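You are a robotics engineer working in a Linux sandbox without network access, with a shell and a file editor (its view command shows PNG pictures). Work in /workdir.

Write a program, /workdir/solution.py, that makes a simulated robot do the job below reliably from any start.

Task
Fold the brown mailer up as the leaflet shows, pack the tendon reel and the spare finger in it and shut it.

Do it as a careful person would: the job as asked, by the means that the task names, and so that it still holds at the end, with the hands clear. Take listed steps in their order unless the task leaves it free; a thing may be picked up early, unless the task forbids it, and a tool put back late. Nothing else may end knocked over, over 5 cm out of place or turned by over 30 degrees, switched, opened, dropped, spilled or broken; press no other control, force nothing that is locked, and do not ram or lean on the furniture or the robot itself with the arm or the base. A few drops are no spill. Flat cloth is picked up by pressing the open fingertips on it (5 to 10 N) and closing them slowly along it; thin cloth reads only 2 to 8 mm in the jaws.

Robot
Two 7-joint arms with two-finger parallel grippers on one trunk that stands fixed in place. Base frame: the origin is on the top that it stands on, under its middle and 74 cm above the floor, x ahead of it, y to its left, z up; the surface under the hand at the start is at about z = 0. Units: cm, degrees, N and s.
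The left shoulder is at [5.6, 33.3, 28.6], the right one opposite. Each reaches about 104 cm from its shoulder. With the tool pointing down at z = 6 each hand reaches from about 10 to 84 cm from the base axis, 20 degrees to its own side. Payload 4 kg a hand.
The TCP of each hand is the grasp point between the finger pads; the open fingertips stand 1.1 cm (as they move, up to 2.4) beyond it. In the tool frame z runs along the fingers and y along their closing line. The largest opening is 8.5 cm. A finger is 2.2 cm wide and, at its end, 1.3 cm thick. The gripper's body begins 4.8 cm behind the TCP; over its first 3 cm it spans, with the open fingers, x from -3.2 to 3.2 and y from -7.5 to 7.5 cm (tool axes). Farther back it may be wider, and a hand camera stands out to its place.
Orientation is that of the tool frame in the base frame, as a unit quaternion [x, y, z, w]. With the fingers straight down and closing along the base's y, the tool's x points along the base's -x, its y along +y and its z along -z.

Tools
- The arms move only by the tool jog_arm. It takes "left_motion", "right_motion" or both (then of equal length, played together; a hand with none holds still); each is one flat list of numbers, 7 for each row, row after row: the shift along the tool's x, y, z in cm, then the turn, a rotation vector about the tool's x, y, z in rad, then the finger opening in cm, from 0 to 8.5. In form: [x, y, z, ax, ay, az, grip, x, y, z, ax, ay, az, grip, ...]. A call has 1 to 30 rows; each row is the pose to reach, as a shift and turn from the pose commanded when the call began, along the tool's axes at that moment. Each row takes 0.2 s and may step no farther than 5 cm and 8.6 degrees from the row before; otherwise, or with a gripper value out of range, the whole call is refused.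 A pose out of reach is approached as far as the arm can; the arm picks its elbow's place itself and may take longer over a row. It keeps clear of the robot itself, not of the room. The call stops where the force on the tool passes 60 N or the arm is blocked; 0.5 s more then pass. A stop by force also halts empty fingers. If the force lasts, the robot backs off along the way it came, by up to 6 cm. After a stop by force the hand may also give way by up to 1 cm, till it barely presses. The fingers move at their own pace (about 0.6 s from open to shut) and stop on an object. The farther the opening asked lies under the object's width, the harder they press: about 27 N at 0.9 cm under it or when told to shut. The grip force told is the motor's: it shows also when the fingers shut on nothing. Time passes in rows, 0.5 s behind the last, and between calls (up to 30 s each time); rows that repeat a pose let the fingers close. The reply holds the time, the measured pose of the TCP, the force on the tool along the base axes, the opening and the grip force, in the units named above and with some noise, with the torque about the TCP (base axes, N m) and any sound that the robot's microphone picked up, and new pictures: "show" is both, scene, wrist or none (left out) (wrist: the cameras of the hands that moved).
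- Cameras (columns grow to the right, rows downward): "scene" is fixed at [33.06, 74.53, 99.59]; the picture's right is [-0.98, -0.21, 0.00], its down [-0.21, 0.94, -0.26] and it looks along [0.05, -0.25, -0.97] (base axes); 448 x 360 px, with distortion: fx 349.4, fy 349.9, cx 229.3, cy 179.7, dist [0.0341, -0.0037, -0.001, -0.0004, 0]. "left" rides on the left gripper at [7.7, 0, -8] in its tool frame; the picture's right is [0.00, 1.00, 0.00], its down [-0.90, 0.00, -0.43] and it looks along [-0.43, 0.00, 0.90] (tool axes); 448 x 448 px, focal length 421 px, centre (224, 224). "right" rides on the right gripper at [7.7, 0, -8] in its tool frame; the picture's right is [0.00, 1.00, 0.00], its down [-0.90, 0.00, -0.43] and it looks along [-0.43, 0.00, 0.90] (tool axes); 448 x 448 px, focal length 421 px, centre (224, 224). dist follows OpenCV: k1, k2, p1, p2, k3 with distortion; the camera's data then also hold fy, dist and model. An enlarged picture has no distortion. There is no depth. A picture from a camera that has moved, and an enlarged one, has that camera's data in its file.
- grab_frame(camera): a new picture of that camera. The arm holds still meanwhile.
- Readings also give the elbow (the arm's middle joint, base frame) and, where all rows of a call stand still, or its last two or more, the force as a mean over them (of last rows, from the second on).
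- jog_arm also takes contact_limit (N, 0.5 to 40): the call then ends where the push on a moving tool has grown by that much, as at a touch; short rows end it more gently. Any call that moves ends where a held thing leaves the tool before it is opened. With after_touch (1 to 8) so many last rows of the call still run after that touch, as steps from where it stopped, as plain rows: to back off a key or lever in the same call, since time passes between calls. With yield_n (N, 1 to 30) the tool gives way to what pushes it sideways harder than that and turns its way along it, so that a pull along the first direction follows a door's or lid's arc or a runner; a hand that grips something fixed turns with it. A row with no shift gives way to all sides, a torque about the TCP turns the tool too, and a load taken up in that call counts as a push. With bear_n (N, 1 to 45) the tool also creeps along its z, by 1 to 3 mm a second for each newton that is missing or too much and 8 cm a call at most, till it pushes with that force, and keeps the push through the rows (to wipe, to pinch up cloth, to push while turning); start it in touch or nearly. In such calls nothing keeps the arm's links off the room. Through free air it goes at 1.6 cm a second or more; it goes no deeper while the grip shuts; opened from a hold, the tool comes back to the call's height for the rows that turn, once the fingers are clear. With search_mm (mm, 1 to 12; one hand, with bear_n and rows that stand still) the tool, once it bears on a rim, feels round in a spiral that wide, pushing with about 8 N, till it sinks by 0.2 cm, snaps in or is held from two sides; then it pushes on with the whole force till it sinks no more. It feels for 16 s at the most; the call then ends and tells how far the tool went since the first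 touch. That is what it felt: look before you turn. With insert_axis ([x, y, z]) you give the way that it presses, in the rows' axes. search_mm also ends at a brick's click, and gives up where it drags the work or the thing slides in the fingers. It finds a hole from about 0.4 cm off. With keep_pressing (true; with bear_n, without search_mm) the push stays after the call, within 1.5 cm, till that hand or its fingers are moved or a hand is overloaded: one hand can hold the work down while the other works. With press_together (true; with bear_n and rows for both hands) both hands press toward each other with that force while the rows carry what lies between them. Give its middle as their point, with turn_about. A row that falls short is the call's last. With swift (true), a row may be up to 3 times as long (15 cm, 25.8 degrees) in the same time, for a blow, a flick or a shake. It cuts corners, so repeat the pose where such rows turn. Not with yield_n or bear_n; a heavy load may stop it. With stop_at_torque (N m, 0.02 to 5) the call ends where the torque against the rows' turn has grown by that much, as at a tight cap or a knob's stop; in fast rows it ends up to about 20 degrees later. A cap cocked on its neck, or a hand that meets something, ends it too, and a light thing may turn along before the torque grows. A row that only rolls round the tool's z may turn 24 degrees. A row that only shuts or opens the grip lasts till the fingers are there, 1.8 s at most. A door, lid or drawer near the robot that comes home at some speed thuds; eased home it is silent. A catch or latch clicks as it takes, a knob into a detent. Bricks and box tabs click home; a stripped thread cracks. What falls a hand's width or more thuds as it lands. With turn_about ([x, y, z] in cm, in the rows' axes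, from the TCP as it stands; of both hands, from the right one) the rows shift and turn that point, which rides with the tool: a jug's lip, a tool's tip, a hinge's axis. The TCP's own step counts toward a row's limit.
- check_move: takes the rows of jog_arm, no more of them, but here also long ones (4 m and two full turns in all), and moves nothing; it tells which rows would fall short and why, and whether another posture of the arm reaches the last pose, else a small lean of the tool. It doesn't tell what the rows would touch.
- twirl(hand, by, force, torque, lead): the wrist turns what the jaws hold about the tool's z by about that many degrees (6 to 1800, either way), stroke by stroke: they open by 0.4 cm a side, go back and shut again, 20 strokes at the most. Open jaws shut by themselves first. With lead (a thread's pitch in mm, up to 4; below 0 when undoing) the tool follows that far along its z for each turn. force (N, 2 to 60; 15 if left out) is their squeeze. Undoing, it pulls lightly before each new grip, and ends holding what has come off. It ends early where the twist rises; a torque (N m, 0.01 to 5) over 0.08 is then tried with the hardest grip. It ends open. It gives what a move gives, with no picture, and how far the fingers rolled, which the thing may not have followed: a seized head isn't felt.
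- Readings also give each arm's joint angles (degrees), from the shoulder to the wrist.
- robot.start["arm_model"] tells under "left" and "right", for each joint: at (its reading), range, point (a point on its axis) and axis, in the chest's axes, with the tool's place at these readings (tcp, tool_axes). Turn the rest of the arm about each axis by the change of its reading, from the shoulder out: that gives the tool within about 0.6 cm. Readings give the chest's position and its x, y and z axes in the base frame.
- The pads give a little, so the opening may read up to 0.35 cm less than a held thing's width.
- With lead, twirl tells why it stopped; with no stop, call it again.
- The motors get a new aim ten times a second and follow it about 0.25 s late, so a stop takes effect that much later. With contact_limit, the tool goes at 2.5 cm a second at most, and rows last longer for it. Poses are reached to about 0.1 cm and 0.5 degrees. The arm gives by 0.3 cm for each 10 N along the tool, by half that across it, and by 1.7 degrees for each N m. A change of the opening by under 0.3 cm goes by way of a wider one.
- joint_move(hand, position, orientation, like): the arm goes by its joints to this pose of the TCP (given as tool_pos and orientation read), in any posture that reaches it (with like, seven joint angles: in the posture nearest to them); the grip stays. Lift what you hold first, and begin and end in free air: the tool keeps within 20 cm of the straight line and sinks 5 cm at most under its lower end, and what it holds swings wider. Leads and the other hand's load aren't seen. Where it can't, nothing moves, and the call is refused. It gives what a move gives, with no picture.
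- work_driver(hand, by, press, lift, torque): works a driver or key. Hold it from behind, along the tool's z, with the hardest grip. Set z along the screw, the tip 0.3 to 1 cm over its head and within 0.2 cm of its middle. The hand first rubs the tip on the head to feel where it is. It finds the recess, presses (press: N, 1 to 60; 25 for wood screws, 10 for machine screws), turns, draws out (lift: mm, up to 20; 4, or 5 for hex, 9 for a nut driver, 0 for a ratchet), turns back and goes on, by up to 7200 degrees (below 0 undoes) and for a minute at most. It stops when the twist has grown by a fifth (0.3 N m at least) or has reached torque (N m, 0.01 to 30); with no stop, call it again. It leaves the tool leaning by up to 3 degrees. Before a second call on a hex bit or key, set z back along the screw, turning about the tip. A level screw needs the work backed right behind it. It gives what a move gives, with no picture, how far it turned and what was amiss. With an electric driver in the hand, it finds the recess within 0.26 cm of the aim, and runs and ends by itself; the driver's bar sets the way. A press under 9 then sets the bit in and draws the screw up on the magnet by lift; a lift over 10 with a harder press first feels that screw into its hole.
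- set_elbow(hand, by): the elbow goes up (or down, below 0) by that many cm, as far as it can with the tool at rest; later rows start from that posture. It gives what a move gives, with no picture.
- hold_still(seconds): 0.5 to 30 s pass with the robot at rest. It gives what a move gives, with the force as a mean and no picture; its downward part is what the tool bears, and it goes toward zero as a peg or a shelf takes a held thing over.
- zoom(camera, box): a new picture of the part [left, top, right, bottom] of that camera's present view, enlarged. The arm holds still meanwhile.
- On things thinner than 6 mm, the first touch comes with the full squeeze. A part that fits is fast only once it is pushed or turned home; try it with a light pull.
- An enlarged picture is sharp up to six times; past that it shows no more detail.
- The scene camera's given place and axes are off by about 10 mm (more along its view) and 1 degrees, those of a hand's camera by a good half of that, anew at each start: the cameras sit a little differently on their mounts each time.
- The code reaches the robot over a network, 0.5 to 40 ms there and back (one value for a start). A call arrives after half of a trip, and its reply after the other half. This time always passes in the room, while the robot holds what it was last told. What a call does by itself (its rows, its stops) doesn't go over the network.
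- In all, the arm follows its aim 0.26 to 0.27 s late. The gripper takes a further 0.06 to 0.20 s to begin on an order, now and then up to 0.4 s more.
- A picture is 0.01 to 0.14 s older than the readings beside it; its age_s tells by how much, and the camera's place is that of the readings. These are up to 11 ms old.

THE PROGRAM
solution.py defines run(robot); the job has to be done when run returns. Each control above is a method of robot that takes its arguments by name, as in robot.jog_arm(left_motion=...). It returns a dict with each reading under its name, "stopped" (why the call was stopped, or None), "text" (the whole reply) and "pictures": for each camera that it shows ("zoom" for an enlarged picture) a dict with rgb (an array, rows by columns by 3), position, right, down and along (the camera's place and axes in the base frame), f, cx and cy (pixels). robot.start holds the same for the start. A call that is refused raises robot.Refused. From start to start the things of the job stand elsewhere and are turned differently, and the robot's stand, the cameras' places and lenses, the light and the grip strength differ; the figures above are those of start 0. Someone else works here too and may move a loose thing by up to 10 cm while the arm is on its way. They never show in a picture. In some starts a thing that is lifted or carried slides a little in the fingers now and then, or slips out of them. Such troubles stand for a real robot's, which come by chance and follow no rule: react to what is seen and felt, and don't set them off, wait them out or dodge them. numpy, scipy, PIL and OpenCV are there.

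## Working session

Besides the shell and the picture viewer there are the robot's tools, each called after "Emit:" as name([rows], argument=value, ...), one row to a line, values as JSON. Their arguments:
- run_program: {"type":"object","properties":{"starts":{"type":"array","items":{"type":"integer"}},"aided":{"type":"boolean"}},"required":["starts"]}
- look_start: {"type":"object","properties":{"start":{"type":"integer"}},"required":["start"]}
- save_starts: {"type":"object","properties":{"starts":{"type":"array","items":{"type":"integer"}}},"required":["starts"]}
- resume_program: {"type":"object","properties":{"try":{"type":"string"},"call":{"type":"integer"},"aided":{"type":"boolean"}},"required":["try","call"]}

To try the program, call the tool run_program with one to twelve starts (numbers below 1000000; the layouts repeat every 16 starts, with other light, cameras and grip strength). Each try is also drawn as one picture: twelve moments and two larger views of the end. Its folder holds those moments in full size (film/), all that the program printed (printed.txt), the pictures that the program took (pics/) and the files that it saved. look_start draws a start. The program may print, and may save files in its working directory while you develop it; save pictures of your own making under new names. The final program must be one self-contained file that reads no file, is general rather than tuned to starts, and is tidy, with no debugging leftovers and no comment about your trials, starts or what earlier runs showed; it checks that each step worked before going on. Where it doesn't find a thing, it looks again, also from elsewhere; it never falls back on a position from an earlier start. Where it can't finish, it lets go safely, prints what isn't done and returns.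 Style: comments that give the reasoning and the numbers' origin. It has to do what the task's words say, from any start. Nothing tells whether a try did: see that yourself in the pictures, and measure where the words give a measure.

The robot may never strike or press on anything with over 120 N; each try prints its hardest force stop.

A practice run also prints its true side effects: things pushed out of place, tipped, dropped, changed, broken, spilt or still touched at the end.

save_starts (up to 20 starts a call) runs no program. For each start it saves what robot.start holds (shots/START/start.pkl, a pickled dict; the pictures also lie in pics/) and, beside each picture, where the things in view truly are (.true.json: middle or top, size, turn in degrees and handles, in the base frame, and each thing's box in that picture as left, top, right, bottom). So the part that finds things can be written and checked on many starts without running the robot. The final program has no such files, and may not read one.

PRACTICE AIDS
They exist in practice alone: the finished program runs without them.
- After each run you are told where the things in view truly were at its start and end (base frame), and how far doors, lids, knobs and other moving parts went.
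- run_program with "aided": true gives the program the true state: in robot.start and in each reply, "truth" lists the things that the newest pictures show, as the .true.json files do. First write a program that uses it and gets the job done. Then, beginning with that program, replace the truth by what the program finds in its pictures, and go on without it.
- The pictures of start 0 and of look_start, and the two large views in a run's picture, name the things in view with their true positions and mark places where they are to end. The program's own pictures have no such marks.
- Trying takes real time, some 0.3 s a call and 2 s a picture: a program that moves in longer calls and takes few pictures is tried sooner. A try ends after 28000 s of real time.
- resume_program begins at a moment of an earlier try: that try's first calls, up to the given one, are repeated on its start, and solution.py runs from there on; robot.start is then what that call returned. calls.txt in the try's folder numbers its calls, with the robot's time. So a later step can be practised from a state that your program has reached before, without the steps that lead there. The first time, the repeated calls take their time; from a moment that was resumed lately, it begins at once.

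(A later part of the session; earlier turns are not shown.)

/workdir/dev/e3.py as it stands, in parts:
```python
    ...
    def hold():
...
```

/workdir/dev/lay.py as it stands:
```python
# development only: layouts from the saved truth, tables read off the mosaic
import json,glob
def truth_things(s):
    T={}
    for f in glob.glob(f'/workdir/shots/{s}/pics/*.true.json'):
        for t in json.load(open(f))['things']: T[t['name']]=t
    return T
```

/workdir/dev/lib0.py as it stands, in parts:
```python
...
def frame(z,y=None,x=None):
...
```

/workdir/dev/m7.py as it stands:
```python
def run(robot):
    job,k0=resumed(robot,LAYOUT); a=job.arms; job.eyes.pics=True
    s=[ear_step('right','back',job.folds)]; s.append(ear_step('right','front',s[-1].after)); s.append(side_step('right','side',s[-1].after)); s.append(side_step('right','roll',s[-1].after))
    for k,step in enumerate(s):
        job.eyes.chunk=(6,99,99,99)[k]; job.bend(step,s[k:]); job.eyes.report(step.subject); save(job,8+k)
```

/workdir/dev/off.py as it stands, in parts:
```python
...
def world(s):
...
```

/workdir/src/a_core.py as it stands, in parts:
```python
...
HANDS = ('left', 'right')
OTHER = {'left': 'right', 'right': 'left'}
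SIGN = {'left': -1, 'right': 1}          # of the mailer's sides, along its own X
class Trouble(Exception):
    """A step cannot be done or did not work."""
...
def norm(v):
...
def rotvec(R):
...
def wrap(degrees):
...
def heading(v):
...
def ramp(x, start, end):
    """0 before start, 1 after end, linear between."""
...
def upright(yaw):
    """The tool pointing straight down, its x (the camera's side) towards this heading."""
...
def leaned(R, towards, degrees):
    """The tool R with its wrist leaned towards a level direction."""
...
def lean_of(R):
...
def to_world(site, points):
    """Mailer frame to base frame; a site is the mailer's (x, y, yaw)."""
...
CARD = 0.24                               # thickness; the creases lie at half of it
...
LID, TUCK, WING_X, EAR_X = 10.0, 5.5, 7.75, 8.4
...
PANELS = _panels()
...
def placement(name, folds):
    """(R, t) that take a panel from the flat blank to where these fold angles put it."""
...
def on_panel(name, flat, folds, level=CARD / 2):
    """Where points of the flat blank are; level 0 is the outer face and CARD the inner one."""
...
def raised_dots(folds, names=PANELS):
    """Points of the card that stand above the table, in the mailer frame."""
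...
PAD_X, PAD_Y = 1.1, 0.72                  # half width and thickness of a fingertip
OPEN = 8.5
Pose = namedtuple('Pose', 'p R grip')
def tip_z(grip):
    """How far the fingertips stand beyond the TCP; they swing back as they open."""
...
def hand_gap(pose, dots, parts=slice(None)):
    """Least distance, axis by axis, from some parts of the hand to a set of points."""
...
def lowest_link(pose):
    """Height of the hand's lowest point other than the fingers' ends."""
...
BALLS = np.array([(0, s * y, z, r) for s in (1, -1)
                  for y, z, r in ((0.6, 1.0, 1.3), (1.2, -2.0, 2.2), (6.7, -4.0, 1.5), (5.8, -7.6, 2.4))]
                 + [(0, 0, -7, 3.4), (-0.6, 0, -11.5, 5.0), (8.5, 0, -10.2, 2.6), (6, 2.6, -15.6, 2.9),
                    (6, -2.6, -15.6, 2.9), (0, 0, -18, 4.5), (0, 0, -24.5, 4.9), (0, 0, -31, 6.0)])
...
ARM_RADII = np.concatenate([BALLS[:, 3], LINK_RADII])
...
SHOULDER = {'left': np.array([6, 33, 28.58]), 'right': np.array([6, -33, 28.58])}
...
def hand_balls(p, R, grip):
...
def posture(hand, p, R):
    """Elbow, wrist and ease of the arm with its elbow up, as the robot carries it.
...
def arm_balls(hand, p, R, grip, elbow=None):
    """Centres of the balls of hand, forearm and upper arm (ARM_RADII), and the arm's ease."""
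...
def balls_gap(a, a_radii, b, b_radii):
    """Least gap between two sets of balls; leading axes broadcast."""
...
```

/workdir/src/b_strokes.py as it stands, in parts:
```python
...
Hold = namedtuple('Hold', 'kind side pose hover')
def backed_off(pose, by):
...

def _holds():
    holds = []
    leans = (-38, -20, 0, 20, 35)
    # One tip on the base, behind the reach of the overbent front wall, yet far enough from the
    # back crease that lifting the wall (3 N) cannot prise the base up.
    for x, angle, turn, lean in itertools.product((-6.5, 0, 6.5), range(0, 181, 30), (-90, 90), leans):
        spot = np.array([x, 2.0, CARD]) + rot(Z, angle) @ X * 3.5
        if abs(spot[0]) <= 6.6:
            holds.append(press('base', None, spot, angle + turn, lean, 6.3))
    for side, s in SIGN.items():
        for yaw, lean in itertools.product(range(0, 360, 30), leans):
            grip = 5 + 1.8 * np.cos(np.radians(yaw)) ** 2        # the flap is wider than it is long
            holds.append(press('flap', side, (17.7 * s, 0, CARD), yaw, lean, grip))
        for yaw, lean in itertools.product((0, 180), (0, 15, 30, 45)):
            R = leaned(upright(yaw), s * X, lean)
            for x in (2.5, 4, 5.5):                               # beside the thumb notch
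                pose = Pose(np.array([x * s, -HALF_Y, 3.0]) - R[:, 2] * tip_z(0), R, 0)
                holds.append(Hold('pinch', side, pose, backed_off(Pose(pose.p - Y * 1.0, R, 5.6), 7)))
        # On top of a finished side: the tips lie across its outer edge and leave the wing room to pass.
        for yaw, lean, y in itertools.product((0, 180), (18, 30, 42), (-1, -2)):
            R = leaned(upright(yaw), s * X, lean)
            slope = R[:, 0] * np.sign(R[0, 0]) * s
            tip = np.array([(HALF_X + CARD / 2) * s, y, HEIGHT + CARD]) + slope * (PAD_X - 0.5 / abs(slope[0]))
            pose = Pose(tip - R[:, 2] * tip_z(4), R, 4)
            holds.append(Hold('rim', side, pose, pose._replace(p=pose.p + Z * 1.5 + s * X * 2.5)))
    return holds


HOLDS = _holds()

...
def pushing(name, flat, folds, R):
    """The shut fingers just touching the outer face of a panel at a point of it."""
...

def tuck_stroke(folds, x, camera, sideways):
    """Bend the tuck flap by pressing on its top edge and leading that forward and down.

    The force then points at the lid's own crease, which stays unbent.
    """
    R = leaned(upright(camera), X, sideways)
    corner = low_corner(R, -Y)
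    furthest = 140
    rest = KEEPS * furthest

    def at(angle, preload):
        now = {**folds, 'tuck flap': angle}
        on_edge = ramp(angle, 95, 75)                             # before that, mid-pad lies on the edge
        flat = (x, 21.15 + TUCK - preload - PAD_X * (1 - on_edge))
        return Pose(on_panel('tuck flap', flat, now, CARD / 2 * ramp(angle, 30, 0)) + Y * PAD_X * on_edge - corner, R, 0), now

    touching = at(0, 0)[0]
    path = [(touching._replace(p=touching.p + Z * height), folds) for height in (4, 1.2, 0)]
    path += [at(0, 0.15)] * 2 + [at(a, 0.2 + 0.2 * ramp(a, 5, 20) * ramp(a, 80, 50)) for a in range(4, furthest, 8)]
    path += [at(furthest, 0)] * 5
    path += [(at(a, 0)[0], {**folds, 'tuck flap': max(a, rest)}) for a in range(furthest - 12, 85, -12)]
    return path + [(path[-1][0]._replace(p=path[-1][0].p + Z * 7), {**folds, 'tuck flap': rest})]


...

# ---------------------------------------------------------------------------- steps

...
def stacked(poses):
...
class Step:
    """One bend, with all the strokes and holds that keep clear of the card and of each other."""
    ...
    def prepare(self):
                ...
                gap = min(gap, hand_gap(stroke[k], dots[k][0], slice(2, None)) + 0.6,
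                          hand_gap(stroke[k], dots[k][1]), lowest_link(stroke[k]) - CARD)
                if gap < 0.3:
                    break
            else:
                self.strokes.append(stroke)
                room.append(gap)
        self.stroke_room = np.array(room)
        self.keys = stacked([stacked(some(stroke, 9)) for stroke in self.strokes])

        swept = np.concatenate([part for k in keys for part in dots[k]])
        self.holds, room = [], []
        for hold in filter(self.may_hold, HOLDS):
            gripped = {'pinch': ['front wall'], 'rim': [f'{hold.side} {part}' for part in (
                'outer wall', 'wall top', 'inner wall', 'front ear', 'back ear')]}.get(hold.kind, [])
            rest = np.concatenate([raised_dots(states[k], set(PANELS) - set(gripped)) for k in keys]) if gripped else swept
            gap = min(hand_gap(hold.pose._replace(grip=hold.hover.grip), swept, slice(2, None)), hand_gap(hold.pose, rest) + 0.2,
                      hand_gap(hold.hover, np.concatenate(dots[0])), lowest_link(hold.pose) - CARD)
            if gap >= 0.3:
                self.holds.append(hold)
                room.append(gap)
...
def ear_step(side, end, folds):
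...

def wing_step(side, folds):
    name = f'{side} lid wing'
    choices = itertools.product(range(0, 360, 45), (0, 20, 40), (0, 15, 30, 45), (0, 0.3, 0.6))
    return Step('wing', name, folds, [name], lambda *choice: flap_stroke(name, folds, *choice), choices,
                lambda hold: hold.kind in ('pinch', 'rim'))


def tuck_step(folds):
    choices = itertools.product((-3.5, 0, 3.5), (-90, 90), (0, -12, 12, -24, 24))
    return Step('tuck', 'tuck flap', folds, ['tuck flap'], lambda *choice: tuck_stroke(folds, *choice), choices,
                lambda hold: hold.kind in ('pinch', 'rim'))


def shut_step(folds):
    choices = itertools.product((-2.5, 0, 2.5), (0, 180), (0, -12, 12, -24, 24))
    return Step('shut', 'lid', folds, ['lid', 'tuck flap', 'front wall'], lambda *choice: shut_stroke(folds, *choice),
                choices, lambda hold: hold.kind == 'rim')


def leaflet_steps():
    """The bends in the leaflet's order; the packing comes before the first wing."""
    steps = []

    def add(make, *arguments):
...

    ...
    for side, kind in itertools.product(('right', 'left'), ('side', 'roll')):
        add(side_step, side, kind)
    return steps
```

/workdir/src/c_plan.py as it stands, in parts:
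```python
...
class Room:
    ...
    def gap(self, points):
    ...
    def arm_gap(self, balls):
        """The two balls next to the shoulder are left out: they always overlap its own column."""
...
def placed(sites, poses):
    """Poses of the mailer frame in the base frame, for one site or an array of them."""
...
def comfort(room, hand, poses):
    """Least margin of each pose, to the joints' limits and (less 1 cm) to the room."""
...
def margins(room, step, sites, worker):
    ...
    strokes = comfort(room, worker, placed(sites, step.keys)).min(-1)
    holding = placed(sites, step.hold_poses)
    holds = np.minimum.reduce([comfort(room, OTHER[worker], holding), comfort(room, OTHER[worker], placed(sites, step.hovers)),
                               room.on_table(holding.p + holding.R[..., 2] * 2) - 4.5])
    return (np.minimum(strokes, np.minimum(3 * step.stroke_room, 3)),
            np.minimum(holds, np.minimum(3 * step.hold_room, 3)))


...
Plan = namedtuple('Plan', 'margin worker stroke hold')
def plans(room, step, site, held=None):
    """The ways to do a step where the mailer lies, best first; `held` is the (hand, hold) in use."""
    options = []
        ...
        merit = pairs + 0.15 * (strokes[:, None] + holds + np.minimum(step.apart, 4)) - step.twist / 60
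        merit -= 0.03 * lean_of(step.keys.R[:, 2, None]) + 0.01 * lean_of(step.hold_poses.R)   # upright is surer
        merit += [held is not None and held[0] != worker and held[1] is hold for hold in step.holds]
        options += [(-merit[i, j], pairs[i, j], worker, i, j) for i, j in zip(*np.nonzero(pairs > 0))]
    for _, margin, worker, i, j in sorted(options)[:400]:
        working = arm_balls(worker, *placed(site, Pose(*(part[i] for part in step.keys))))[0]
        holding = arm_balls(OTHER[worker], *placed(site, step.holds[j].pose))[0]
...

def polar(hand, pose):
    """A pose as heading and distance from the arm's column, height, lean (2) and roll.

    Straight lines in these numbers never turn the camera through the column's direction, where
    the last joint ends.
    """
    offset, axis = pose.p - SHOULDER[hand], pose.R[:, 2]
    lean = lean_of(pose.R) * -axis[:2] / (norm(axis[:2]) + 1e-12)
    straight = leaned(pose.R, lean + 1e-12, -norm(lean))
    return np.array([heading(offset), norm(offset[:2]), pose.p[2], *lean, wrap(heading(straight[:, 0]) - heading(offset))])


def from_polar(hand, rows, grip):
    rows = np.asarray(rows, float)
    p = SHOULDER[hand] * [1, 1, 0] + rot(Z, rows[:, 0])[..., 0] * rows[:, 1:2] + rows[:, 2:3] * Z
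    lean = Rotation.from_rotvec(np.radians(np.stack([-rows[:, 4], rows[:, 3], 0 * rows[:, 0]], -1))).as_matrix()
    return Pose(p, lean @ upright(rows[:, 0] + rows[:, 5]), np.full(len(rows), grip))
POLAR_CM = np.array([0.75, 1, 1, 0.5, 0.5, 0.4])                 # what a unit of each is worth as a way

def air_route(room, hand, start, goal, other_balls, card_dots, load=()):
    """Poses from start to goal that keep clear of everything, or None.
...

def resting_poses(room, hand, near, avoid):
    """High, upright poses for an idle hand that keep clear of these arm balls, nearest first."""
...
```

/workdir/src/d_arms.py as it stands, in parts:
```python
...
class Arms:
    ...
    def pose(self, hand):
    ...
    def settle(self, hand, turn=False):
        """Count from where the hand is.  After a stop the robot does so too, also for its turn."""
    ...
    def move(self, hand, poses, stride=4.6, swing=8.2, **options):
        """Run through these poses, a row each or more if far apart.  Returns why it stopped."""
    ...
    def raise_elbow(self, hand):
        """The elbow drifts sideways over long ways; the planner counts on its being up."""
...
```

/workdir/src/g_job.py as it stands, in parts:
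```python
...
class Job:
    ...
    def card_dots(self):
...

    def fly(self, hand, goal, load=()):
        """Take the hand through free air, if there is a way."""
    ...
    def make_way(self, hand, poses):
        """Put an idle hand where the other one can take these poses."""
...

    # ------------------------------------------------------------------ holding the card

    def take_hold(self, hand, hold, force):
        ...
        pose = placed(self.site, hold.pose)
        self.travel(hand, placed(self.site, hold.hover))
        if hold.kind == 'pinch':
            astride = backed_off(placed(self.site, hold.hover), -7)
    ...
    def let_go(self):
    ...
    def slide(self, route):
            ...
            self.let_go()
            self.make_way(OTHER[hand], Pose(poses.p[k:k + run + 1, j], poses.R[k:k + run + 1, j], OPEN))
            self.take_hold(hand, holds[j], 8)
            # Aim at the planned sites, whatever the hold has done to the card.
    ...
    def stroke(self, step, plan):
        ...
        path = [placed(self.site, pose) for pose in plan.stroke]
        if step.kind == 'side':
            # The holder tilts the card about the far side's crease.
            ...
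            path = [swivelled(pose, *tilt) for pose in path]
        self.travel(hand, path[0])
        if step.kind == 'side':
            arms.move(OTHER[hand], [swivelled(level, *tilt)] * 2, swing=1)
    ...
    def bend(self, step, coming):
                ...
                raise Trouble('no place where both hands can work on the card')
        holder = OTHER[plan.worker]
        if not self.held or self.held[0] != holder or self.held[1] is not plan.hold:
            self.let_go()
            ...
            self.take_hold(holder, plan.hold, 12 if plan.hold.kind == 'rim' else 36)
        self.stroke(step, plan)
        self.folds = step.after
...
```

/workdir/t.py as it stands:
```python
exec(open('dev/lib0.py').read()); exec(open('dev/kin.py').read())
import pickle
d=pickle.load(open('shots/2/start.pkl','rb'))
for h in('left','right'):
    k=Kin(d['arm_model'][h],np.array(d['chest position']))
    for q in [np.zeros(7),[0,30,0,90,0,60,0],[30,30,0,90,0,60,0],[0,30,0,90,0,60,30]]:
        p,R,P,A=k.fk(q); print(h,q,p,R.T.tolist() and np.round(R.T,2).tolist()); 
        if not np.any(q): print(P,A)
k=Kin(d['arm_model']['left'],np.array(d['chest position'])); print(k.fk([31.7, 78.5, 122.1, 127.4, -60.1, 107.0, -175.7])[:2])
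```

View /workdir/runs/052_start2/film.png

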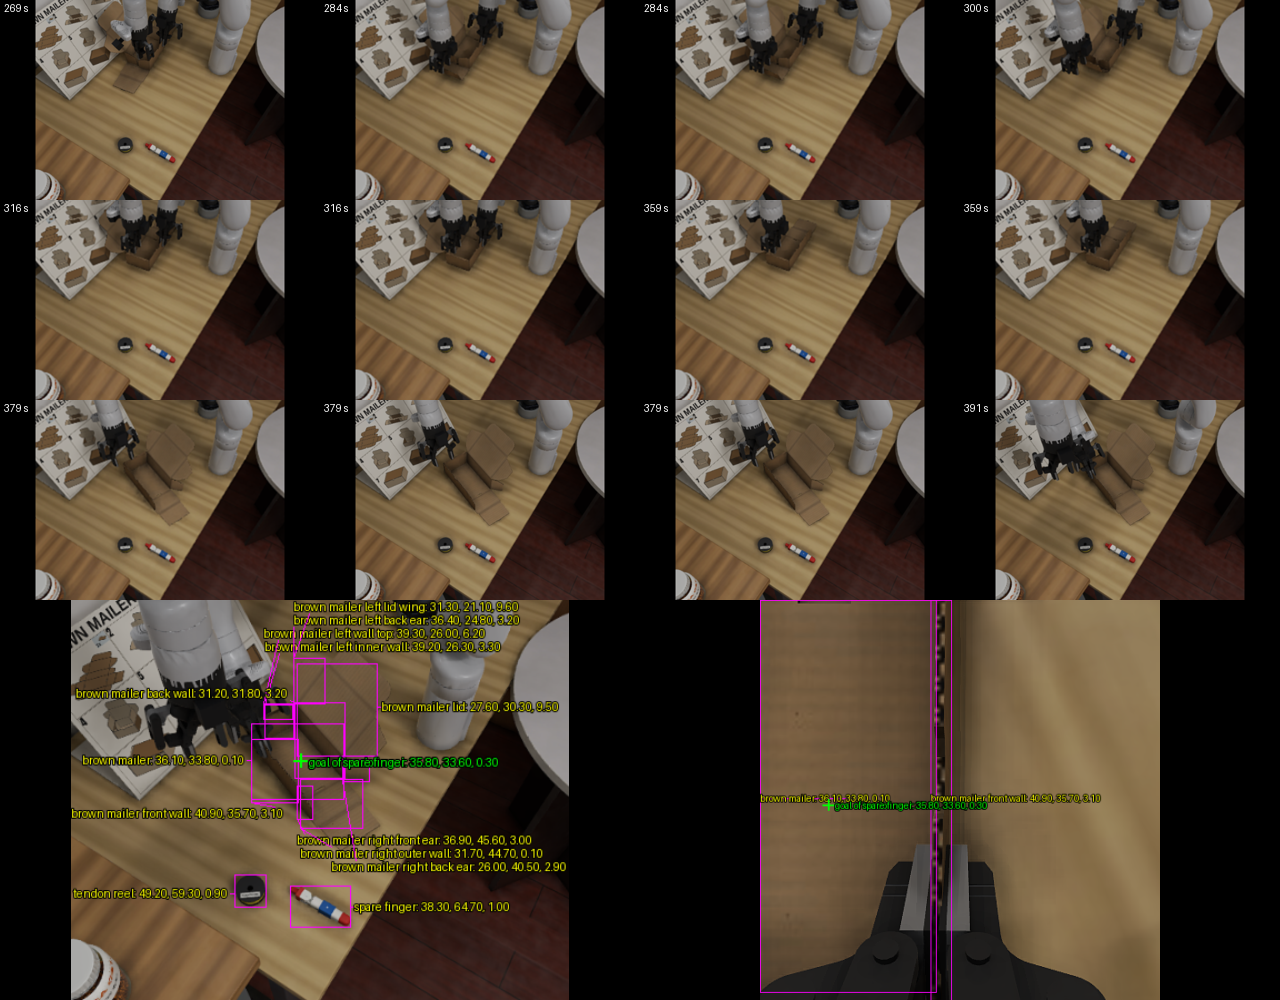

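```bash
cd /workdir && cat > /tmp/a.py <<'E'
exec(open('/workdir/dev/off.py').read().split("if __name__")[0])
d=pickle.load(open('/workdir/runs/051_start2/state7.pkl','rb'))
room,site,things=world(2); site=np.array([36.1,33.8,112.]); st=ear_step('right','back',d['folds'])
p=next(plans(room,st,site)); print(p.margin,p.worker)
G=placed(site,p.stroke[0]); H=placed(site,p.hold.pose); print(G,H,polar(p.worker,G),posture(p.worker,G.p,G.R))
hb=arm_balls(OTHER[p.worker],*H)[0]; dots=to_world(site,raised_dots(d['folds']))
print(comfort(room,p.worker,stacked([G])),hand_gap(G,dots),balls_gap(arm_balls(p.worker,*G)[0],ARM_RADII,hb,ARM_RADII))
for P in resting_poses(room,p.worker,G,hb[None])[:60:10]:
    t=time.time(); r=air_route(room,p.worker,P,G,hb,dots); print(polar(p.worker,P),r and len(r),time.time()-t)
E
python /tmp/a.py
```

```text
2.5142977237701416 left
Pose(p=array([18.7, 42.2,  5.8]), R=array([[-0.3,  0.9,  0.4],
       [ 0.6,  0.5, -0.7],
       [-0.8,  0. , -0.6]]), grip=0) Pose(p=array([42.2, 32.3,  5.1]), R=array([[-0.3,  0.9, -0.2],
       [ 0.8,  0.4,  0.5],
       [ 0.5,  0. , -0.9]]), grip=0) [ 35.7  15.7   5.8 -25.   46.   80.3] (array([ 7.1, 64.8, 56.1]), array([ 7. , 63.7, 24.7]), np.float64(5.446653072675897))
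[3.2] 2.350226640701294 19.439113165875952
[30. 30. 27. -0. -0. 90.] 60 0.10354781150817871
[54. 30. 34. -0. -0. 90.] 54 0.0967092514038086
[66. 30. 34. -0. -0. 90.] 54 0.09550333023071289
[54. 30. 27. -0. -0.  0.] 65 0.0972447395324707
[30. 30. 34. -0. -0.  0.] 68 0.09827733039855957
[30. 54. 34. -0. -0. 90.] 61 0.09982657432556152
```

```bash
cd /workdir && python - <<'E'
p='src/c_plan.py'; s=open(p).read()
a=s.index("def polar(hand"); b=s.index("def from_polar(")
s=s[:a]+'''def polar(hand, pose):
    """A pose as heading and distance from the arm's column, height, lean (2) and roll.

    The roll is counted as the last joint counts it, so that straight lines in these numbers
    never run through that joint's end.
    """
    offset, axis = pose.p - SHOULDER[hand], pose.R[:, 2]
    lean = lean_of(pose.R) * -axis[:2] / (norm(axis[:2]) + 1e-12)
    straight = leaned(pose.R, lean + 1e-12, -norm(lean))
    elbow, wrist, _ = posture(hand, pose.p, pose.R)
    joint = heading((wrist - elbow) @ pose.R)
    roll = joint + wrap(heading(straight[:, 0]) - heading(offset) - joint)
    return np.array([heading(offset), norm(offset[:2]), pose.p[2], *lean, roll])


'''+s[b:]
a=s.index("def air_route("); b=s.index("def resting_poses(")
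s=s[:a]+'''def polar_line(a, b):
    return np.linspace(a, b, int(norm((b - a) * POLAR_CM) / 1.5) + 2)[1:]


def air_route(room, hand, start, goal, other_balls, card_dots, load=()):
    """Poses from start to goal that keep clear of everything, or None.

    Tried in turn: straight, up and over, and two random trees grown towards each other.  `load`
    are balls (x, y, z, radius) in the tool frame.  Next to its ends a way need be no roomier
    than they are.
    """
    ends = np.array([polar(hand, start), polar(hand, goal)])
    load = np.reshape(load, (-1, 4))

    def gaps(rows):
        poses = from_polar(hand, rows, goal.grip)
        balls, ease = arm_balls(hand, *poses)
        found = [ease + 1.5, room.arm_gap(balls), balls_gap(balls, ARM_RADII, other_balls, ARM_RADII) - 0.5,
                 (balls[..., 2] - ARM_RADII).min(-1) - 0.5, [hand_gap(Pose(*pose), card_dots) for pose in zip(*poses)]]
        if len(load):
            carried = poses.p[:, None] + load[:, :3] @ np.swapaxes(poses.R, -1, -2)
            found += [(room.gap(carried) - load[:, 3]).min(-1), balls_gap(carried, load[:, 3], other_balls, ARM_RADII),
                      balls_gap(carried, load[:, 3], card_dots, np.zeros(len(card_dots)))]
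        return np.transpose(found)

    at_ends = gaps(ends)

    def free_run(a, b):
        """The rows from a towards b, as far as they are free."""
        rows = polar_line(a, b)
        away = norm((rows[:, None] - ends) * POLAR_CM)
        wanted = np.minimum((at_ends + 0.05 * away[..., None]).min(1), 1.6) - 0.15
        return rows[np.logical_and.accumulate((gaps(rows) >= wanted).all(1))]

    def is_free(a, b):
        return len(free_run(a, b)) == len(polar_line(a, b))

    def grown():
        random = np.random.default_rng(0)
        trees = [[[end] for end in ends[:1]], [[end] for end in ends[1:]]]    # each node is its way from the root
        for k in range(300):
            aim = ends[random.integers(2)] + (random.normal(size=6) * [30, 12, 6, 16, 16, 50] + [0, 0, 14, 0, 0, 0]) * random.random()
            met = []
            for tree in trees[::(-1) ** k]:
                way = min(tree, key=lambda way: norm((way[-1] - aim) * POLAR_CM))
                run = free_run(way[-1], aim)
                if not len(run):
                    break
                tree.append(way + [run[-1]])
                met.append(tree[-1])
                if len(met) == 2 and np.allclose(run[-1], aim):
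                    there, back = met[::(-1) ** k]
                    return there + back[-2::-1]
                aim = run[-1]
        return None

    simple = [ends] + [[ends[0], *(np.r_[end[:2], max(end[2], height), end[3:]] for end in ends), ends[1]]
                       for height in (ends[:, 2].max() + 3, 20, 28, 36)]
    corners = next((way for way in simple if all(map(is_free, way, way[1:]))), None)
    corners = grown() if corners is None else corners
    if corners is None:
        return None
    rows, k = [], 0
    while k < len(corners) - 1:                                   # leave out the corners that are not needed
        j = next(j for j in range(len(corners) - 1, k, -1) if j == k + 1 or is_free(corners[k], corners[j]))
        rows, k = rows + list(polar_line(corners[k], corners[j])), j
    return [Pose(*pose) for pose in zip(*from_polar(hand, rows, goal.grip))]


'''+s[b:]
s=s.replace("trees = [[[end] for end in ends[:1]], [[end] for end in ends[1:]]]    # each","trees = [[[end]] for end in ends]                         # each")
open(p,'w').write(s)

p='src/b_strokes.py'; s=open(p).read()
s=s.replace("""                               for stroke in self.strokes])
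        # A push""","""                               for stroke in self.strokes])
        waiting = hand_balls(*stacked([stroke[0] for stroke in self.strokes]))[:, None]
        self.apart = np.minimum(self.apart, balls_gap(waiting, BALLS[:, 3], hand_balls(*self.hovers), BALLS[:, 3]))
        # A push""")
open(p,'w').write(s)

p='src/g_job.py'; s=open(p).read()
a=s.index("    def fly(self"); b=s.index("    # ------------------------------------------------------------------ holding")
s=s[:a]+'''    def fly(self, hand, route):
        """Take the hand along a way through free air."""
        arms = self.arms
        # The route's poses are 1.5 cm apart: take longer strides except next to its ends.
        rows = [pose for k, pose in enumerate(route, 1 - len(route))
                if k % (2 if min(-k, k + len(route)) < 7 else 3) == 0]
        arms.settle(hand)
        stopped = arms.move(hand, rows)
        there = arms.pose(hand)
        if stopped or norm(there.p - route[-1].p) > 1 or norm(rotvec(there.R.T @ route[-1].R)) > 0.06:
            raise Trouble(f'the {hand} hand did not get where it was sent ({stopped or "out of reach"})')
        arms.raise_elbow(hand)
        arms.settle(hand)

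    def try_flights(self, flights, load=()):
        """Do these (hand, goal) flights one after the other, provided that there is a way for all."""
        poses = {hand: self.arms.pose(hand) for hand in HANDS}
        balls = {hand: self.arms.balls(hand) for hand in HANDS}
        routes = []
        for hand, goal in flights:
            routes.append(air_route(self.room, hand, poses[hand], goal, balls[OTHER[hand]], self.card_dots(), load))
            if routes[-1] is None:
                return False
            poses[hand], balls[hand] = goal, arm_balls(hand, *goal)[0]
        for (hand, _), route in zip(flights, routes):
            self.fly(hand, route)
        return True

    def asides(self, hand, poses):
        """A few flights that put an idle hand where the other one can take these poses."""
        avoid = np.concatenate([arm_balls(OTHER[hand], *poses)[0], self.arms.balls(OTHER[hand])[None]])
        return [(hand, pose) for pose in resting_poses(self.room, hand, self.arms.aim[hand], avoid)[:45:15]]

    def travel(self, hand, goal, load=(), then=None):
        """Fly one hand, with the other one stepping aside if it is in the way there or of the poses `then`."""
        then = stacked([goal]) if then is None else then
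        clear = balls_gap(self.arms.balls(OTHER[hand]), ARM_RADII, arm_balls(hand, *then)[0], ARM_RADII).min() > 3
        return ((clear and self.try_flights([(hand, goal)], load))
                or any(self.try_flights([aside, (hand, goal)], load) for aside in self.asides(OTHER[hand], then)))

    def meet(self, goals):
        """Fly both hands to their goals, in whichever order leaves room."""
        orders = [[(hand, goals[hand]) for hand in order] for order in (HANDS, HANDS[::-1])]
        return (any(self.try_flights(order) for order in orders)
                or any(self.try_flights([aside, first, second]) for first, second in orders
                       for aside in self.asides(second[0], stacked([first[1]]))))

'''+s[b:]
s=s.replace("""        self.travel(hand, placed(self.site, hold.hover))
        if hold.kind == 'pinch':""","""        if hold.kind == 'pinch':""")
s=s.replace("""            self.make_way(OTHER[hand], Pose(poses.p[k:k + run + 1, j], poses.R[k:k + run + 1, j], OPEN))
""","""            way = Pose(poses.p[k:k + run + 1, j], poses.R[k:k + run + 1, j], OPEN)
            if not self.travel(hand, placed(self.site, holds[j].hover), then=way):
                raise Trouble('no free way to the card')
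""")
s=s.replace("""        self.travel(hand, path[0])
        if step.kind == 'side':""","""        if step.kind == 'side':""")
a=s.index("        holder = OTHER[plan.worker]\n"); b=s.index("        self.stroke(step, plan)")
s=s[:a]+'''        for plan in itertools.islice(plans(self.room, step, self.site, self.held), 0, 24, 6):
            holder, start = OTHER[plan.worker], placed(self.site, plan.stroke[0])
            if self.held and self.held[0] == holder and self.held[1] is plan.hold and self.try_flights([(plan.worker, start)]):
                break
            self.let_go()
            if self.meet({plan.worker: start, holder: placed(self.site, plan.hold.hover)}):
                self.take_hold(holder, plan.hold, 12 if plan.hold.kind == 'rim' else 36)
                break
        else:
            raise Trouble('no free way to the card')
'''+s[b:]
open(p,'w').write(s)

p='src/c_plan.py'; s=open(p).read()
s=s.replace("""    at_ends = gaps(ends)
""","""    at_ends = gaps(ends)
    if at_ends[1, 2] < -0.5:                                      # the other arm is where this one is to go
        return None
""")
open(p,'w').write(s)
E
cat >> /tmp/a.py <<'E'
rng=np.random.default_rng(0)
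for k in range(10):
    row=np.array([rng.uniform(-40,40),rng.uniform(25,50),rng.uniform(14,30),0,0,rng.uniform(-140,140)]); P=Pose(*(x[0] for x in from_polar('left',[row],0)))
    if comfort(room,'left',stacked([P]))[0]<0 or balls_gap(arm_balls('left',*P)[0],ARM_RADII,hb,ARM_RADII)<1: continue
    t=time.time(); r=air_route(room,p.worker,P,G,hb,dots); print(polar(p.worker,P),row,r and len(r),round(time.time()-t,2))
E
python /tmp/a.py | tail -12;  ./rs runs/051_start2 7 dev/m7.py
```

```text
[54. 30. 34. -0. -0. 90.] 36 0.09925031661987305
[66. 30. 34. -0. -0. 90.] 38 0.11175203323364258
[54. 30. 27. -0. -0. -0.] 44 0.12420415878295898
[30. 30. 34. -0. -0. -0.] 47 0.15442609786987305
[30. 54. 34. -0. -0. 90.] 43 0.1304624080657959
[25.1 47.8 23.7 -0.  -0.  64.3] [25.1 47.8 23.7  0.   0.  64.3] 40 0.09
[   3.5   48.4   27.1   -0.    -0.  -139.2] [   3.5   48.4   27.1    0.     0.  -139.2] 81 0.14
[ 28.6  25.8  25.7  -0.   -0.  -90.8] [ 28.6  25.8  25.7   0.    0.  -90.8] 65 0.15
[ 29.1  38.5  18.8  -0.   -0.  -21.6] [ 29.1  38.5  18.8   0.    0.  -21.6] 49 0.17
[  9.2  34.6  30.   -0.   -0.  134.6] [  9.2  34.6  30.    0.    0.  134.6] 42 0.14
[ 14.8  41.3  25.   -0.   -0.  -31.1] [ 14.8  41.3  25.    0.    0.  -31.1] 54 0.14
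[ -1.1  47.2  28.9  -0.   -0.  -39.8] [ -1.1  47.2  28.9   0.    0.  -39.8] 61 0.17
resume 051_start2 call 153
```

Emit:
resume_program(try="051_start2", call=153, aided=true)

```text
start 2: the program ran to its end; ended at 465 s after 55 calls; force stops 0; side effects: wh mailer front is still touched; picture: runs/053_start2/film.png
truly, at the start (base frame, cm): brown mailer middle [27.5, 43.4, 0.1], turned -108.0 degrees; tendon reel middle [49.2, 59.3, 0.9], turned 172.0 degrees; brown mailer inside top [27.9, 43.3, 0.3], turned -108.0 degrees; spare finger middle [38.3, 64.7, 1.0], turned -44.0 degrees; brown mailer back wall middle [35.3, 40.9, 0.1], turned to -0.0 degrees (shut 90.0, open 0.0); leaflet middle [57.6, 15.3, 13.3], turned -138.0 degrees; brown mailer left back ear middle [38.4, 51.0, 0.1], turned to 0.0 degrees (shut 90.0, open 0.0); brown mailer lid middle [42.9, 38.4, 0.1], turned to -0.0 degrees (shut 90.0, open 0.0); brown mailer left lid wing middle [46.0, 47.8, 0.1], turned to 0.0 degrees (shut 90.0, open 0.0); brown mailer left outer wall middle [31.2, 54.6, 0.1], turned to -0.0 degrees (shut 90.0, open 0.0); brown mailer left wall top middle [32.2, 57.7, 0.1], turned to -0.0 degrees (shut 90.0, open 0.0); brown mailer tuck flap middle [50.2, 36.0, 0.1], turned to -0.0 degrees (shut 90.0, open 0.0); brown mailer right back ear middle [31.8, 30.8, 0.1], turned to 0.0 degrees (shut 90.0, open 0.0); brown mailer right lid wing middle [39.8, 28.9, 0.1], turned to 0.0 degrees (shut 90.0, open 0.0); brown mailer left inner wall middle [33.2, 60.8, 0.1], turned to -0.0 degrees (shut 90.0, open 0.0); brown mailer front wall middle [19.8, 45.9, 0.1], turned to 0.0 degrees (shut 90.0, open 0.0)
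truly, at the end (base frame, cm): brown mailer middle [36.6, 34.1, 0.1], turned 111.0 degrees; tendon reel middle [49.2, 59.3, 0.9], turned 172.0 degrees; brown mailer inside top [36.2, 34.0, 0.3], turned 111.0 degrees; spare finger middle [38.3, 64.7, 1.0], turned -44.0 degrees; brown mailer front wall middle [41.4, 35.9, 3.1], turned to 89.8 degrees (shut 90.0, open 0.0); brown mailer right wall top middle [33.6, 42.0, 6.2], turned to 82.6 degrees (shut 90.0, open 0.0); brown mailer left inner wall middle [39.5, 26.5, 3.3], turned to 95.7 degrees (shut 90.0, open 0.0); brown mailer left wall top middle [39.6, 26.2, 6.2], turned to 83.6 degrees (shut 90.0, open 0.0); brown mailer left outer wall middle [39.7, 26.0, 3.2], turned to 89.6 degrees (shut 90.0, open 0.0); brown mailer right inner wall middle [33.7, 41.7, 3.3], turned to 96.7 degrees (shut 90.0, open 0.0); brown mailer right outer wall middle [33.5, 42.2, 3.2], turned to 89.6 degrees (shut 90.0, open 0.0); brown mailer right back ear middle [30.5, 40.8, 3.3], turned to 89.4 degrees (shut 90.0, open 0.0); brown mailer left back ear middle [36.6, 25.1, 3.2], turned to 89.4 degrees (shut 90.0, open 0.0); brown mailer right lid wing middle [23.8, 39.8, 9.1], turned to 0.4 degrees (shut 90.0, open 0.0); brown mailer back wall middle [31.5, 32.1, 3.2], turned to 83.1 degrees (shut 90.0, open 0.0); brown mailer lid middle [27.4, 30.5, 9.1], turned to -47.1 degrees (shut 90.0, open 0.0)
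truly, parts that move: brown mailer back wall turns from 90 (shut) to 0 (open) degrees: -0 at the start, -0 to 85.7 on the way, 83.1 at the end; brown mailer left back ear turns from 90 (shut) to 0 (open) degrees: 0 at the start, 0 to 89.5 on the way, 89.4 at the end; brown mailer lid turns from 90 (shut) to 0 (open) degrees: -0 at the start, -62 to -0 on the way, -47.1 at the end; brown mailer left lid wing turns from 90 (shut) to 0 (open) degrees: 0 at the start, 0 to 0.8 on the way, 0.8 at the end; brown mailer left outer wall turns from 90 (shut) to 0 (open) degrees: -0 at the start, -0 to 89.6 on the way, 89.6 at the end; brown mailer left wall top turns from 90 (shut) to 0 (open) degrees: -0 at the start, -0 to 83.6 on the way, 83.6 at the end; brown mailer tuck flap turns from 90 (shut) to 0 (open) degrees: -0 at the start, -0.6 to -0 on the way, -0.6 at the end; brown mailer right back ear turns from 90 (shut) to 0 (open) degrees: 0 at the start, -45.9 to 165.9 on the way, 89.4 at the end
 68.25] [20.12, 32.14, 68.25]
  site error [-0.04 -0.14] -1.0
   bw=83 e=0.0,0.0,0.0 fw=88 lbe=89 lfe=90 lid=-55 liw=96 low=90 lwing=1 lwt=84 rbe=-45 rfe=-1 rwt=1
   ~ left hand out of reach, approached as far as the arm can: row 1
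   elbow left [ 7.91 64.47 56.45] [10.97, 64.18, 56.35]
   e=-0.3,0.1,-0.1 fw=90 lbe=90 lid=-48 rbe=-46
right back ear: left margin 2.4 axis [0.79 0.09 0.61] cam [ 0.61  0.03 -0.79] tip [10.21  9.43  3.73] | hold pinch [-2.7  -5.1   3.35] [-0.5  -0.    0.87] | offset [0. 0. 0.] call 174
   6/35 z3 F [-0.1  0.4 -0.6] err [-0.1  -0.07 -0.16] g 0.01 rbe=-4 H [-0. -1. -0.]
   12/35 z4 F [-0.2 -0.  -0.8] err [-0.12 -0.15 -0.14] g 0.01 rbe=40 H [-0. -1.  0.]
   18/35 z5 F [0.2 1.  0.8] err [-0.17 -0.01 -0.23] g 0.01 rbe=99 H [-2. -0.  0.]
   24/35 z6 F [ 0.4 -1.2  0.4] err [-0.06  0.08 -0.2 ] g 0.01 lid=-47 rbe=166 H [ 0. -0.  0.]
   30/35 z7 F [ 0.8 -0.8 -0.1] err [-0.11 -0.02 -0.22] g 0.01 rbe=132 H [-0. -0. -0.]
   35/35 z8 F [-0.2  0.3  0.3] err [-0.09  0.03 -0.15] g 0.01 rbe=88 H [-0. -0.  0.]
== right back ear t=420 call 187 z9: bw=83 fw=90 lbe=90 lfe=90 liw=96 lwing=1 low=90 lwt=84 lid=-47 rbe=88 rfe=-1 rwt=1 | site [ 36.47  34.46 111.  ] err [-0.25  0.07] -0.0 0
   e=-0.3,0.1,-0.0
right front ear: left margin 2.3 axis [-0. -0.  1.] cam [-0. -1.  0.] tip [12.6  -6.32  3.26] | hold pinch [-2.7  -5.1   3.35] [-0.5  -0.    0.87] | offset [0. 0. 0.] call 190
== right front ear t=432 call 192 z11: bw=83 fw=90 lbe=90 lfe=90 liw=96 lwing=1 low=90 lwt=84 lid=-47 rbe=88 rfe=84 rwt=1 | site [ 36.46  34.46 111.  ] err [-0.26  0.06] -0.0 0
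 [edge [ 0.1 -0.1  0.1] bw=83 fw=90 lbe=90 lfe=90 liw=96 lwing=1 low=90 lwt=84 lid=-47 rbe=88 rfe=84 rwt=1]   e=-0.4,0.1,-0.0 rfe=84
right: left margin 2.1 axis [ 0.31 -0.    0.95] cam [ 0. -1. -0.] tip [17.4  -2.4  -0.83] | hold pinch [-2.7  -5.1   3.35] [-0.5  -0.    0.87] | offset [-0.45 -0.    0.  ] call 198
== right t=452 call 202 z13: bw=83 fw=90 lbe=90 lfe=90 liw=96 lwing=1 low=90 lwt=84 lid=-47 rbe=88 rfe=85 riw=4 row=41 rwt=24 | site [ 36.51  34.3  110.99] err [-0.18  0.08] 0.0 1
   e=-0.2,0.1,0.0 rfe=85 riw=4 row=41 rwt=24
right: left margin 2.1 axis [-0.   -0.21  0.98] cam [ 0.   -0.98 -0.21] tip [18.44  1.13  7.97] | hold pinch [-2.7  -5.1   3.35] [-0.5  -0.    0.87] | offset [0. 0. 0.] call 205
   ~ heard: click
== right t=465 call 208 z15: bw=83 fw=90 lbe=89 lfe=90 liw=96 lwing=1 low=90 lwt=84 lid=-47 rbe=89 rfe=89 riw=97 row=90 rwt=83 | site [ 36.54  34.29 111.07] err [-0.2   0.01] -0.1 0
```

```bash
cd /workdir
python - <<'E'
p='src/b_strokes.py'; s=open(p).read()
# lid hold
s=s.replace("""def _holds():
    holds = []""","""ERECT = {'back wall': 85, 'front wall': 88, 'lid': -43}     # how the box stands once its sides are locked


def on_lid_end(folds, x, camera, depth, grip=0):
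    \"\"\"The jaws round the tuck flap, in line with it, so deep from its free edge.\"\"\"
    R = leaned(upright(camera), Y, 90 - folds['back wall'] - folds['lid'] - folds.get('tuck flap', 0))
    return Pose(on_panel('tuck flap', (x, 21.15 + TUCK - depth), folds) - R[:, 2] * tip_z(0), R, grip)


def _holds():
    holds = []""")
s=s.replace("""    return holds


HOLDS""","""    for x, camera in itertools.product((-2.5, 0, 2.5), (0, 180)):  # deep enough to hold the lid itself
        holds.append(Hold('lid', None, on_lid_end(ERECT, x, camera, 6.6), on_lid_end(ERECT, x, camera, -0.4, OPEN)))
    return holds


HOLDS""")
a=s.index("def tuck_stroke("); b=s.index("# ---------------------------------------------------------------------------- steps")
s=s[:a]+'''def wing_stroke(name, folds, yaw, outward, forward):
    """Lift a wing's edge on the flank of the shut fingers, then lay it flat on the lid with their tip."""
    out, furthest, rest = PANELS[name].out, 175, 92
    R = leaned(leaned(upright(yaw), out, outward), -Y, forward)
    shaft = -R[:, 2] @ placement('lid', folds)[0]                 # towards the wrist, in the lid's axes
    flush = np.degrees(np.arctan2(shaft[2], shaft @ out))         # the wing's angle when it lies along the fingers

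    def at(angle, pressing=True):
        now, level = {**folds, name: angle}, {**folds, name: max(angle, flush)}
        edge = [on_panel(name, (out[0] * 13, 17.2), state) for state in (now, level)]
        pose = pushing(name, (out[0] * (13 - 1.6), 17.2 - 1.6 * shaft[1]), level, R)
        return pose._replace(p=pose.p + edge[0] - edge[1]), {**folds, name: angle if pressing else max(angle, rest)}

    below = at(-14)[0]
    easing = [at(angle, False) for angle in range(furthest - 15, rest - 20, -15)]
    return ([(below._replace(p=below.p + out * 3 + Z), folds), (below, folds)]
            + [at(angle) for angle in [*range(0, furthest, 10)] + [furthest] * 12]
            + easing + [(backed_off(easing[-1][0], 5), easing[-1][1])])


def tuck_stroke(folds, x, camera):
    """Take the tuck flap in the jaws and turn it up, no further than square.

    What it has left of its spring presses on the front wall and is what keeps the lid shut.
    No hold is needed: the leaning lid passes the moment on to the table.
    """
    furthest, rest = 92, 48

    def at(angle, grip=0, depth=3.):
        now = {**folds, 'tuck flap': angle}
        return on_lid_end(now, x, camera, depth, grip), now

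    path = [at(0, OPEN, depth) for depth in (-3, 3)] + [at(0, grip) for grip in (6, 4, 2, 0, 0, 0, 0)]
    path += [at(angle) for angle in [*range(6, furthest, 6)] + [furthest] * 4 + [*range(furthest - 7, rest, -7)]]
    return path + [at(rest, grip) for grip in (2, 4, 6, 6)] + [at(rest, 6, -3)]


def shut_stroke(folds, x, camera, sideways):
    """Bring the lid over with one finger while the other keeps the tuck flap bent.

    The flap's edge only clears the front wall when it is bent to about 105 degrees, more than it
    keeps by itself.  Lid and flap form a roof, and the jaws squeeze its two slopes.
    """
    loose, wall = folds['tuck flap'], folds['back wall']

    def at(tilt, tuck, depth, squeezing=False, away=0.):
        """The lid leans forward by `tilt`; the fingertips are `depth` below the roof's ridge."""
        now = {**folds, 'lid': 90 + tilt - wall, 'tuck flap': tuck}
        R = leaned(leaned(upright(camera), X, sideways), Y, 18 * ramp(tilt, -15, -45))
        ridge = on_panel('lid', (x, 21.15), now, 0)
        behind = depth * np.tan(np.radians(max(tilt, 0))) + away
        slope = np.radians(tilt + tuck - 90)                      # of the flap, downwards
        ahead = min(TUCK, depth / max(np.sin(slope), 0.01)) * np.cos(slope) + CARD / 2
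        grip = min(behind + ahead, OPEN) if squeezing else OPEN
        corner = R @ [-PAD_X * np.sign(round(R[2, 0], 3)), np.sign(R[1, 1]) * grip / 2, tip_z(grip)]
        return Pose(ridge + Y * behind - leaned(np.eye(3), Y, 18 * ramp(tilt, -15, -45)) @ Z * depth - corner, R, grip), now

    def pressing(tilt, reach):
        return at(tilt, min(175 - tilt, 100), (LID - reach) * np.cos(np.radians(tilt)))

    first = wall + folds['lid'] - 90
    start = at(first, loose, 1.0, away=1.5)[0]
    path = [(backed_off(start, 7), folds), (start, folds)]
    path += [at(tilt, loose, 1 + ramp(tilt, first, -15)) for tilt in range(first, 45, 7)] + [at(46, loose, 2)]
    path += [at(*row, True) for row in ((47, 52, 2), (48, 58, 2.1), (49, 65, 2.3), (50, 72, 2.5), (50, 79, 2.7), (50, 86, 2.9), (50, 93, 3.1),
                                        (50, 100, 3.2), (50, 106, 3.3), (50, 110, 3.3), (50, 110, 3.3), (53, 110, 3.2), (56, 110, 3.1),
                                        (59, 110, 2.9), (62, 110, 2.7), (65, 109, 2.5), (67, 107, 2.3))]
    gripped = path[-1][0]
    path += [(gripped._replace(p=gripped.p + (pressing(67, 4.1)[0].p - gripped.p) * share, grip=gripped.grip + (OPEN - gripped.grip) * share),
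              path[-1][1]) for share in (0.25, 0.5, 0.75, 1, 1)]
    path += [pressing(*row) for row in ((69, 5), (72, 6), (76, 7), (80, 7.6), (84, 8), (87, 8), (89.9, 8))]
    return path + [(backed_off(path[-1][0], 5), path[-1][1])]


'''+s[b:]
a=s.index("def wing_step("); b=s.index("def leaflet_steps(")
s=s[:a]+'''def wing_step(side, folds):
    name = f'{side} lid wing'
    choices = itertools.product(range(0, 360, 30), (25, 36, 47), (-10, 8, 26))
    return Step('wing', name, folds, [name], lambda *choice: wing_stroke(name, folds, *choice), choices,
                lambda hold: hold.kind == 'lid')


def tuck_step(folds):
    choices = itertools.product((-2.5, 0, 2.5), (0, 180))
    return Step('tuck', 'tuck flap', folds, ['tuck flap'], lambda *choice: tuck_stroke(folds, *choice), choices, None)


def shut_step(folds):
    choices = itertools.product((-2.5, 0, 2.5), (0, 180), (0, -10, 10, -20, 20))
    return Step('shut', 'lid', folds, ['lid', 'tuck flap', 'front wall'], lambda *choice: shut_stroke(folds, *choice),
                choices, lambda hold: hold.kind == 'rim')


'''+s[b:]
s=s.replace("""        add(side_step, side, kind)
    return steps""","""        add(side_step, side, kind)
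    steps[-1].after = {**steps[-1].after, **ERECT}
    for side in SIGN:
        add(wing_step, side)
    add(tuck_step)
    add(shut_step)
    return steps""")
s=s.replace("""        swept = np.concatenate([part for k in keys for part in dots[k]])
""","""        if not self.may_hold:
            self.holds, self.apart, self.twist = [None], np.full((len(room), 1), 9.), np.zeros((len(room), 1))
            return self

        swept = np.concatenate([part for k in keys for part in dots[k]])
""")
s=s.replace("gripped = {'pinch': ['front wall'], 'rim'","gripped = {'pinch': ['front wall'], 'lid': ['lid', 'tuck flap'], 'rim'")
s=s.replace("""            gap = min(hand_gap(hold.pose._replace(grip=hold.hover.grip), swept, slice(2, None)), hand_gap(hold.pose, rest) + 0.2,
                      hand_gap(hold.hover, np.concatenate(dots[0])), lowest_link(hold.pose) - CARD)""",
"""            opened = hold.pose._replace(grip=hold.hover.grip)
            gap = min(hand_gap(opened, np.concatenate(dots[0]), slice(2, None)), hand_gap(hold.pose, rest) + 0.2,
                      hand_gap(hold.hover, np.concatenate(dots[0])), lowest_link(hold.pose) - CARD)""")
open(p,'w').write(s)

p='src/c_plan.py'; s=open(p).read()
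s=s.replace("""    holding = placed(sites, step.hold_poses)
""","""    strokes = np.minimum(strokes, np.minimum(3 * step.stroke_room, 3))
    if not step.may_hold:
        return strokes, np.full(strokes.shape[:-1] + (1,), 3.)
    holding = placed(sites, step.hold_poses)
""")
s=s.replace("""    return (np.minimum(strokes, np.minimum(3 * step.stroke_room, 3)),
            np.minimum(holds, np.minimum(3 * step.hold_room, 3)))""","""    return strokes, np.minimum(holds, np.minimum(3 * step.hold_room, 3))""")
s=s.replace("""        merit -= 0.03 * lean_of(step.keys.R[:, 2, None]) + 0.01 * lean_of(step.hold_poses.R)   # upright is surer
        merit += [held is not None and held[0] != worker and held[1] is hold for hold in step.holds]
""","""        merit -= 0.03 * lean_of(step.keys.R[:, 2, None])          # upright is surer
        if step.may_hold:
            merit -= 0.01 * lean_of(step.hold_poses.R)
            merit += [held is not None and held[0] != worker and held[1] is hold for hold in step.holds]
""")
s=s.replace("""        working = arm_balls(worker,""","""        if not step.may_hold:
            yield Plan(margin, worker, step.strokes[i], None)
            continue
        working = arm_balls(worker,""")
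open(p,'w').write(s)
E
for k in 11 13 14; do python dev/diag.py $k 8; done; cat /tmp/t.py
```

```text
39 rows; ok 94 of 108
   (0.63, 21, 'lid', 1, (300, 47, 26))
   (0.63, 21, 'lid', 1, (120, 47, 26))
   (0.62, 19, 'lid', 0, (270, 36, -10))
   (0.62, 19, 'lid', 0, (90, 36, -10))
   (0.61, 21, 'lid', 0, (270, 36, 26))
   (0.61, 21, 'lid', 0, (90, 36, 26))
   (0.6, 21, 'lid', 0, (180, 47, 26))
   (0.6, 21, 'lid', 0, (0, 47, 26))
[(('tuck flap', 5, 21), 12), (('tuck flap', 5, 19), 2)]
39 rows; ok 6 of 6
   (0.9, 5, 'tuck flap', 2, (2.5, 180))
   (0.9, 5, 'tuck flap', 2, (2.5, 0))
   (0.9, 5, 'tuck flap', 2, (0, 180))
   (0.9, 5, 'tuck flap', 2, (0, 0))
   (0.9, 5, 'tuck flap', 2, (-2.5, 180))
   (0.9, 5, 'tuck flap', 2, (-2.5, 0))
[]
47 rows; ok 0 of 30
   (-0.11, 6, 'tuck flap', 6, (2.5, 180, 0))
   (-0.11, 6, 'tuck flap', 6, (2.5, 180, -10))
   (-0.11, 6, 'tuck flap', 6, (2.5, 0, 0))
   (-0.11, 6, 'tuck flap', 6, (2.5, 0, -10))
   (-0.11, 6, 'tuck flap', 6, (0, 180, 0))
   (-0.11, 6, 'tuck flap', 6, (0, 0, 0))
   (-0.11, 6, 'tuck flap', 6, (-2.5, 180, 10))
   (-0.11, 6, 'tuck flap', 6, (-2.5, 180, 0))
[(('tuck flap', 6, 6), 22), (('tuck flap', 6, 4), 8)]
exec(open('/workdir/dev/off.py').read().split("if __name__")[0])
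S=leaflet_steps()
for k in map(int,sys.argv[1:]):
    s=S[k]; t=time.time(); s.prepare(); print(k,s.kind,s.subject,len(s.choices),len(s.strokes),len(s.holds),(s.apart>0).sum(),'%.1fs'%(time.time()-t))
    if len(s.strokes)<25:
        ok=[c for c in s.choices if any(all(np.allclose(a.p,b[0].p) and np.allclose(a.R,b[0].R) for a,b in zip(st,s.make(*c))) for st in s.strokes)]
        print('   ',ok,s.stroke_room)
```

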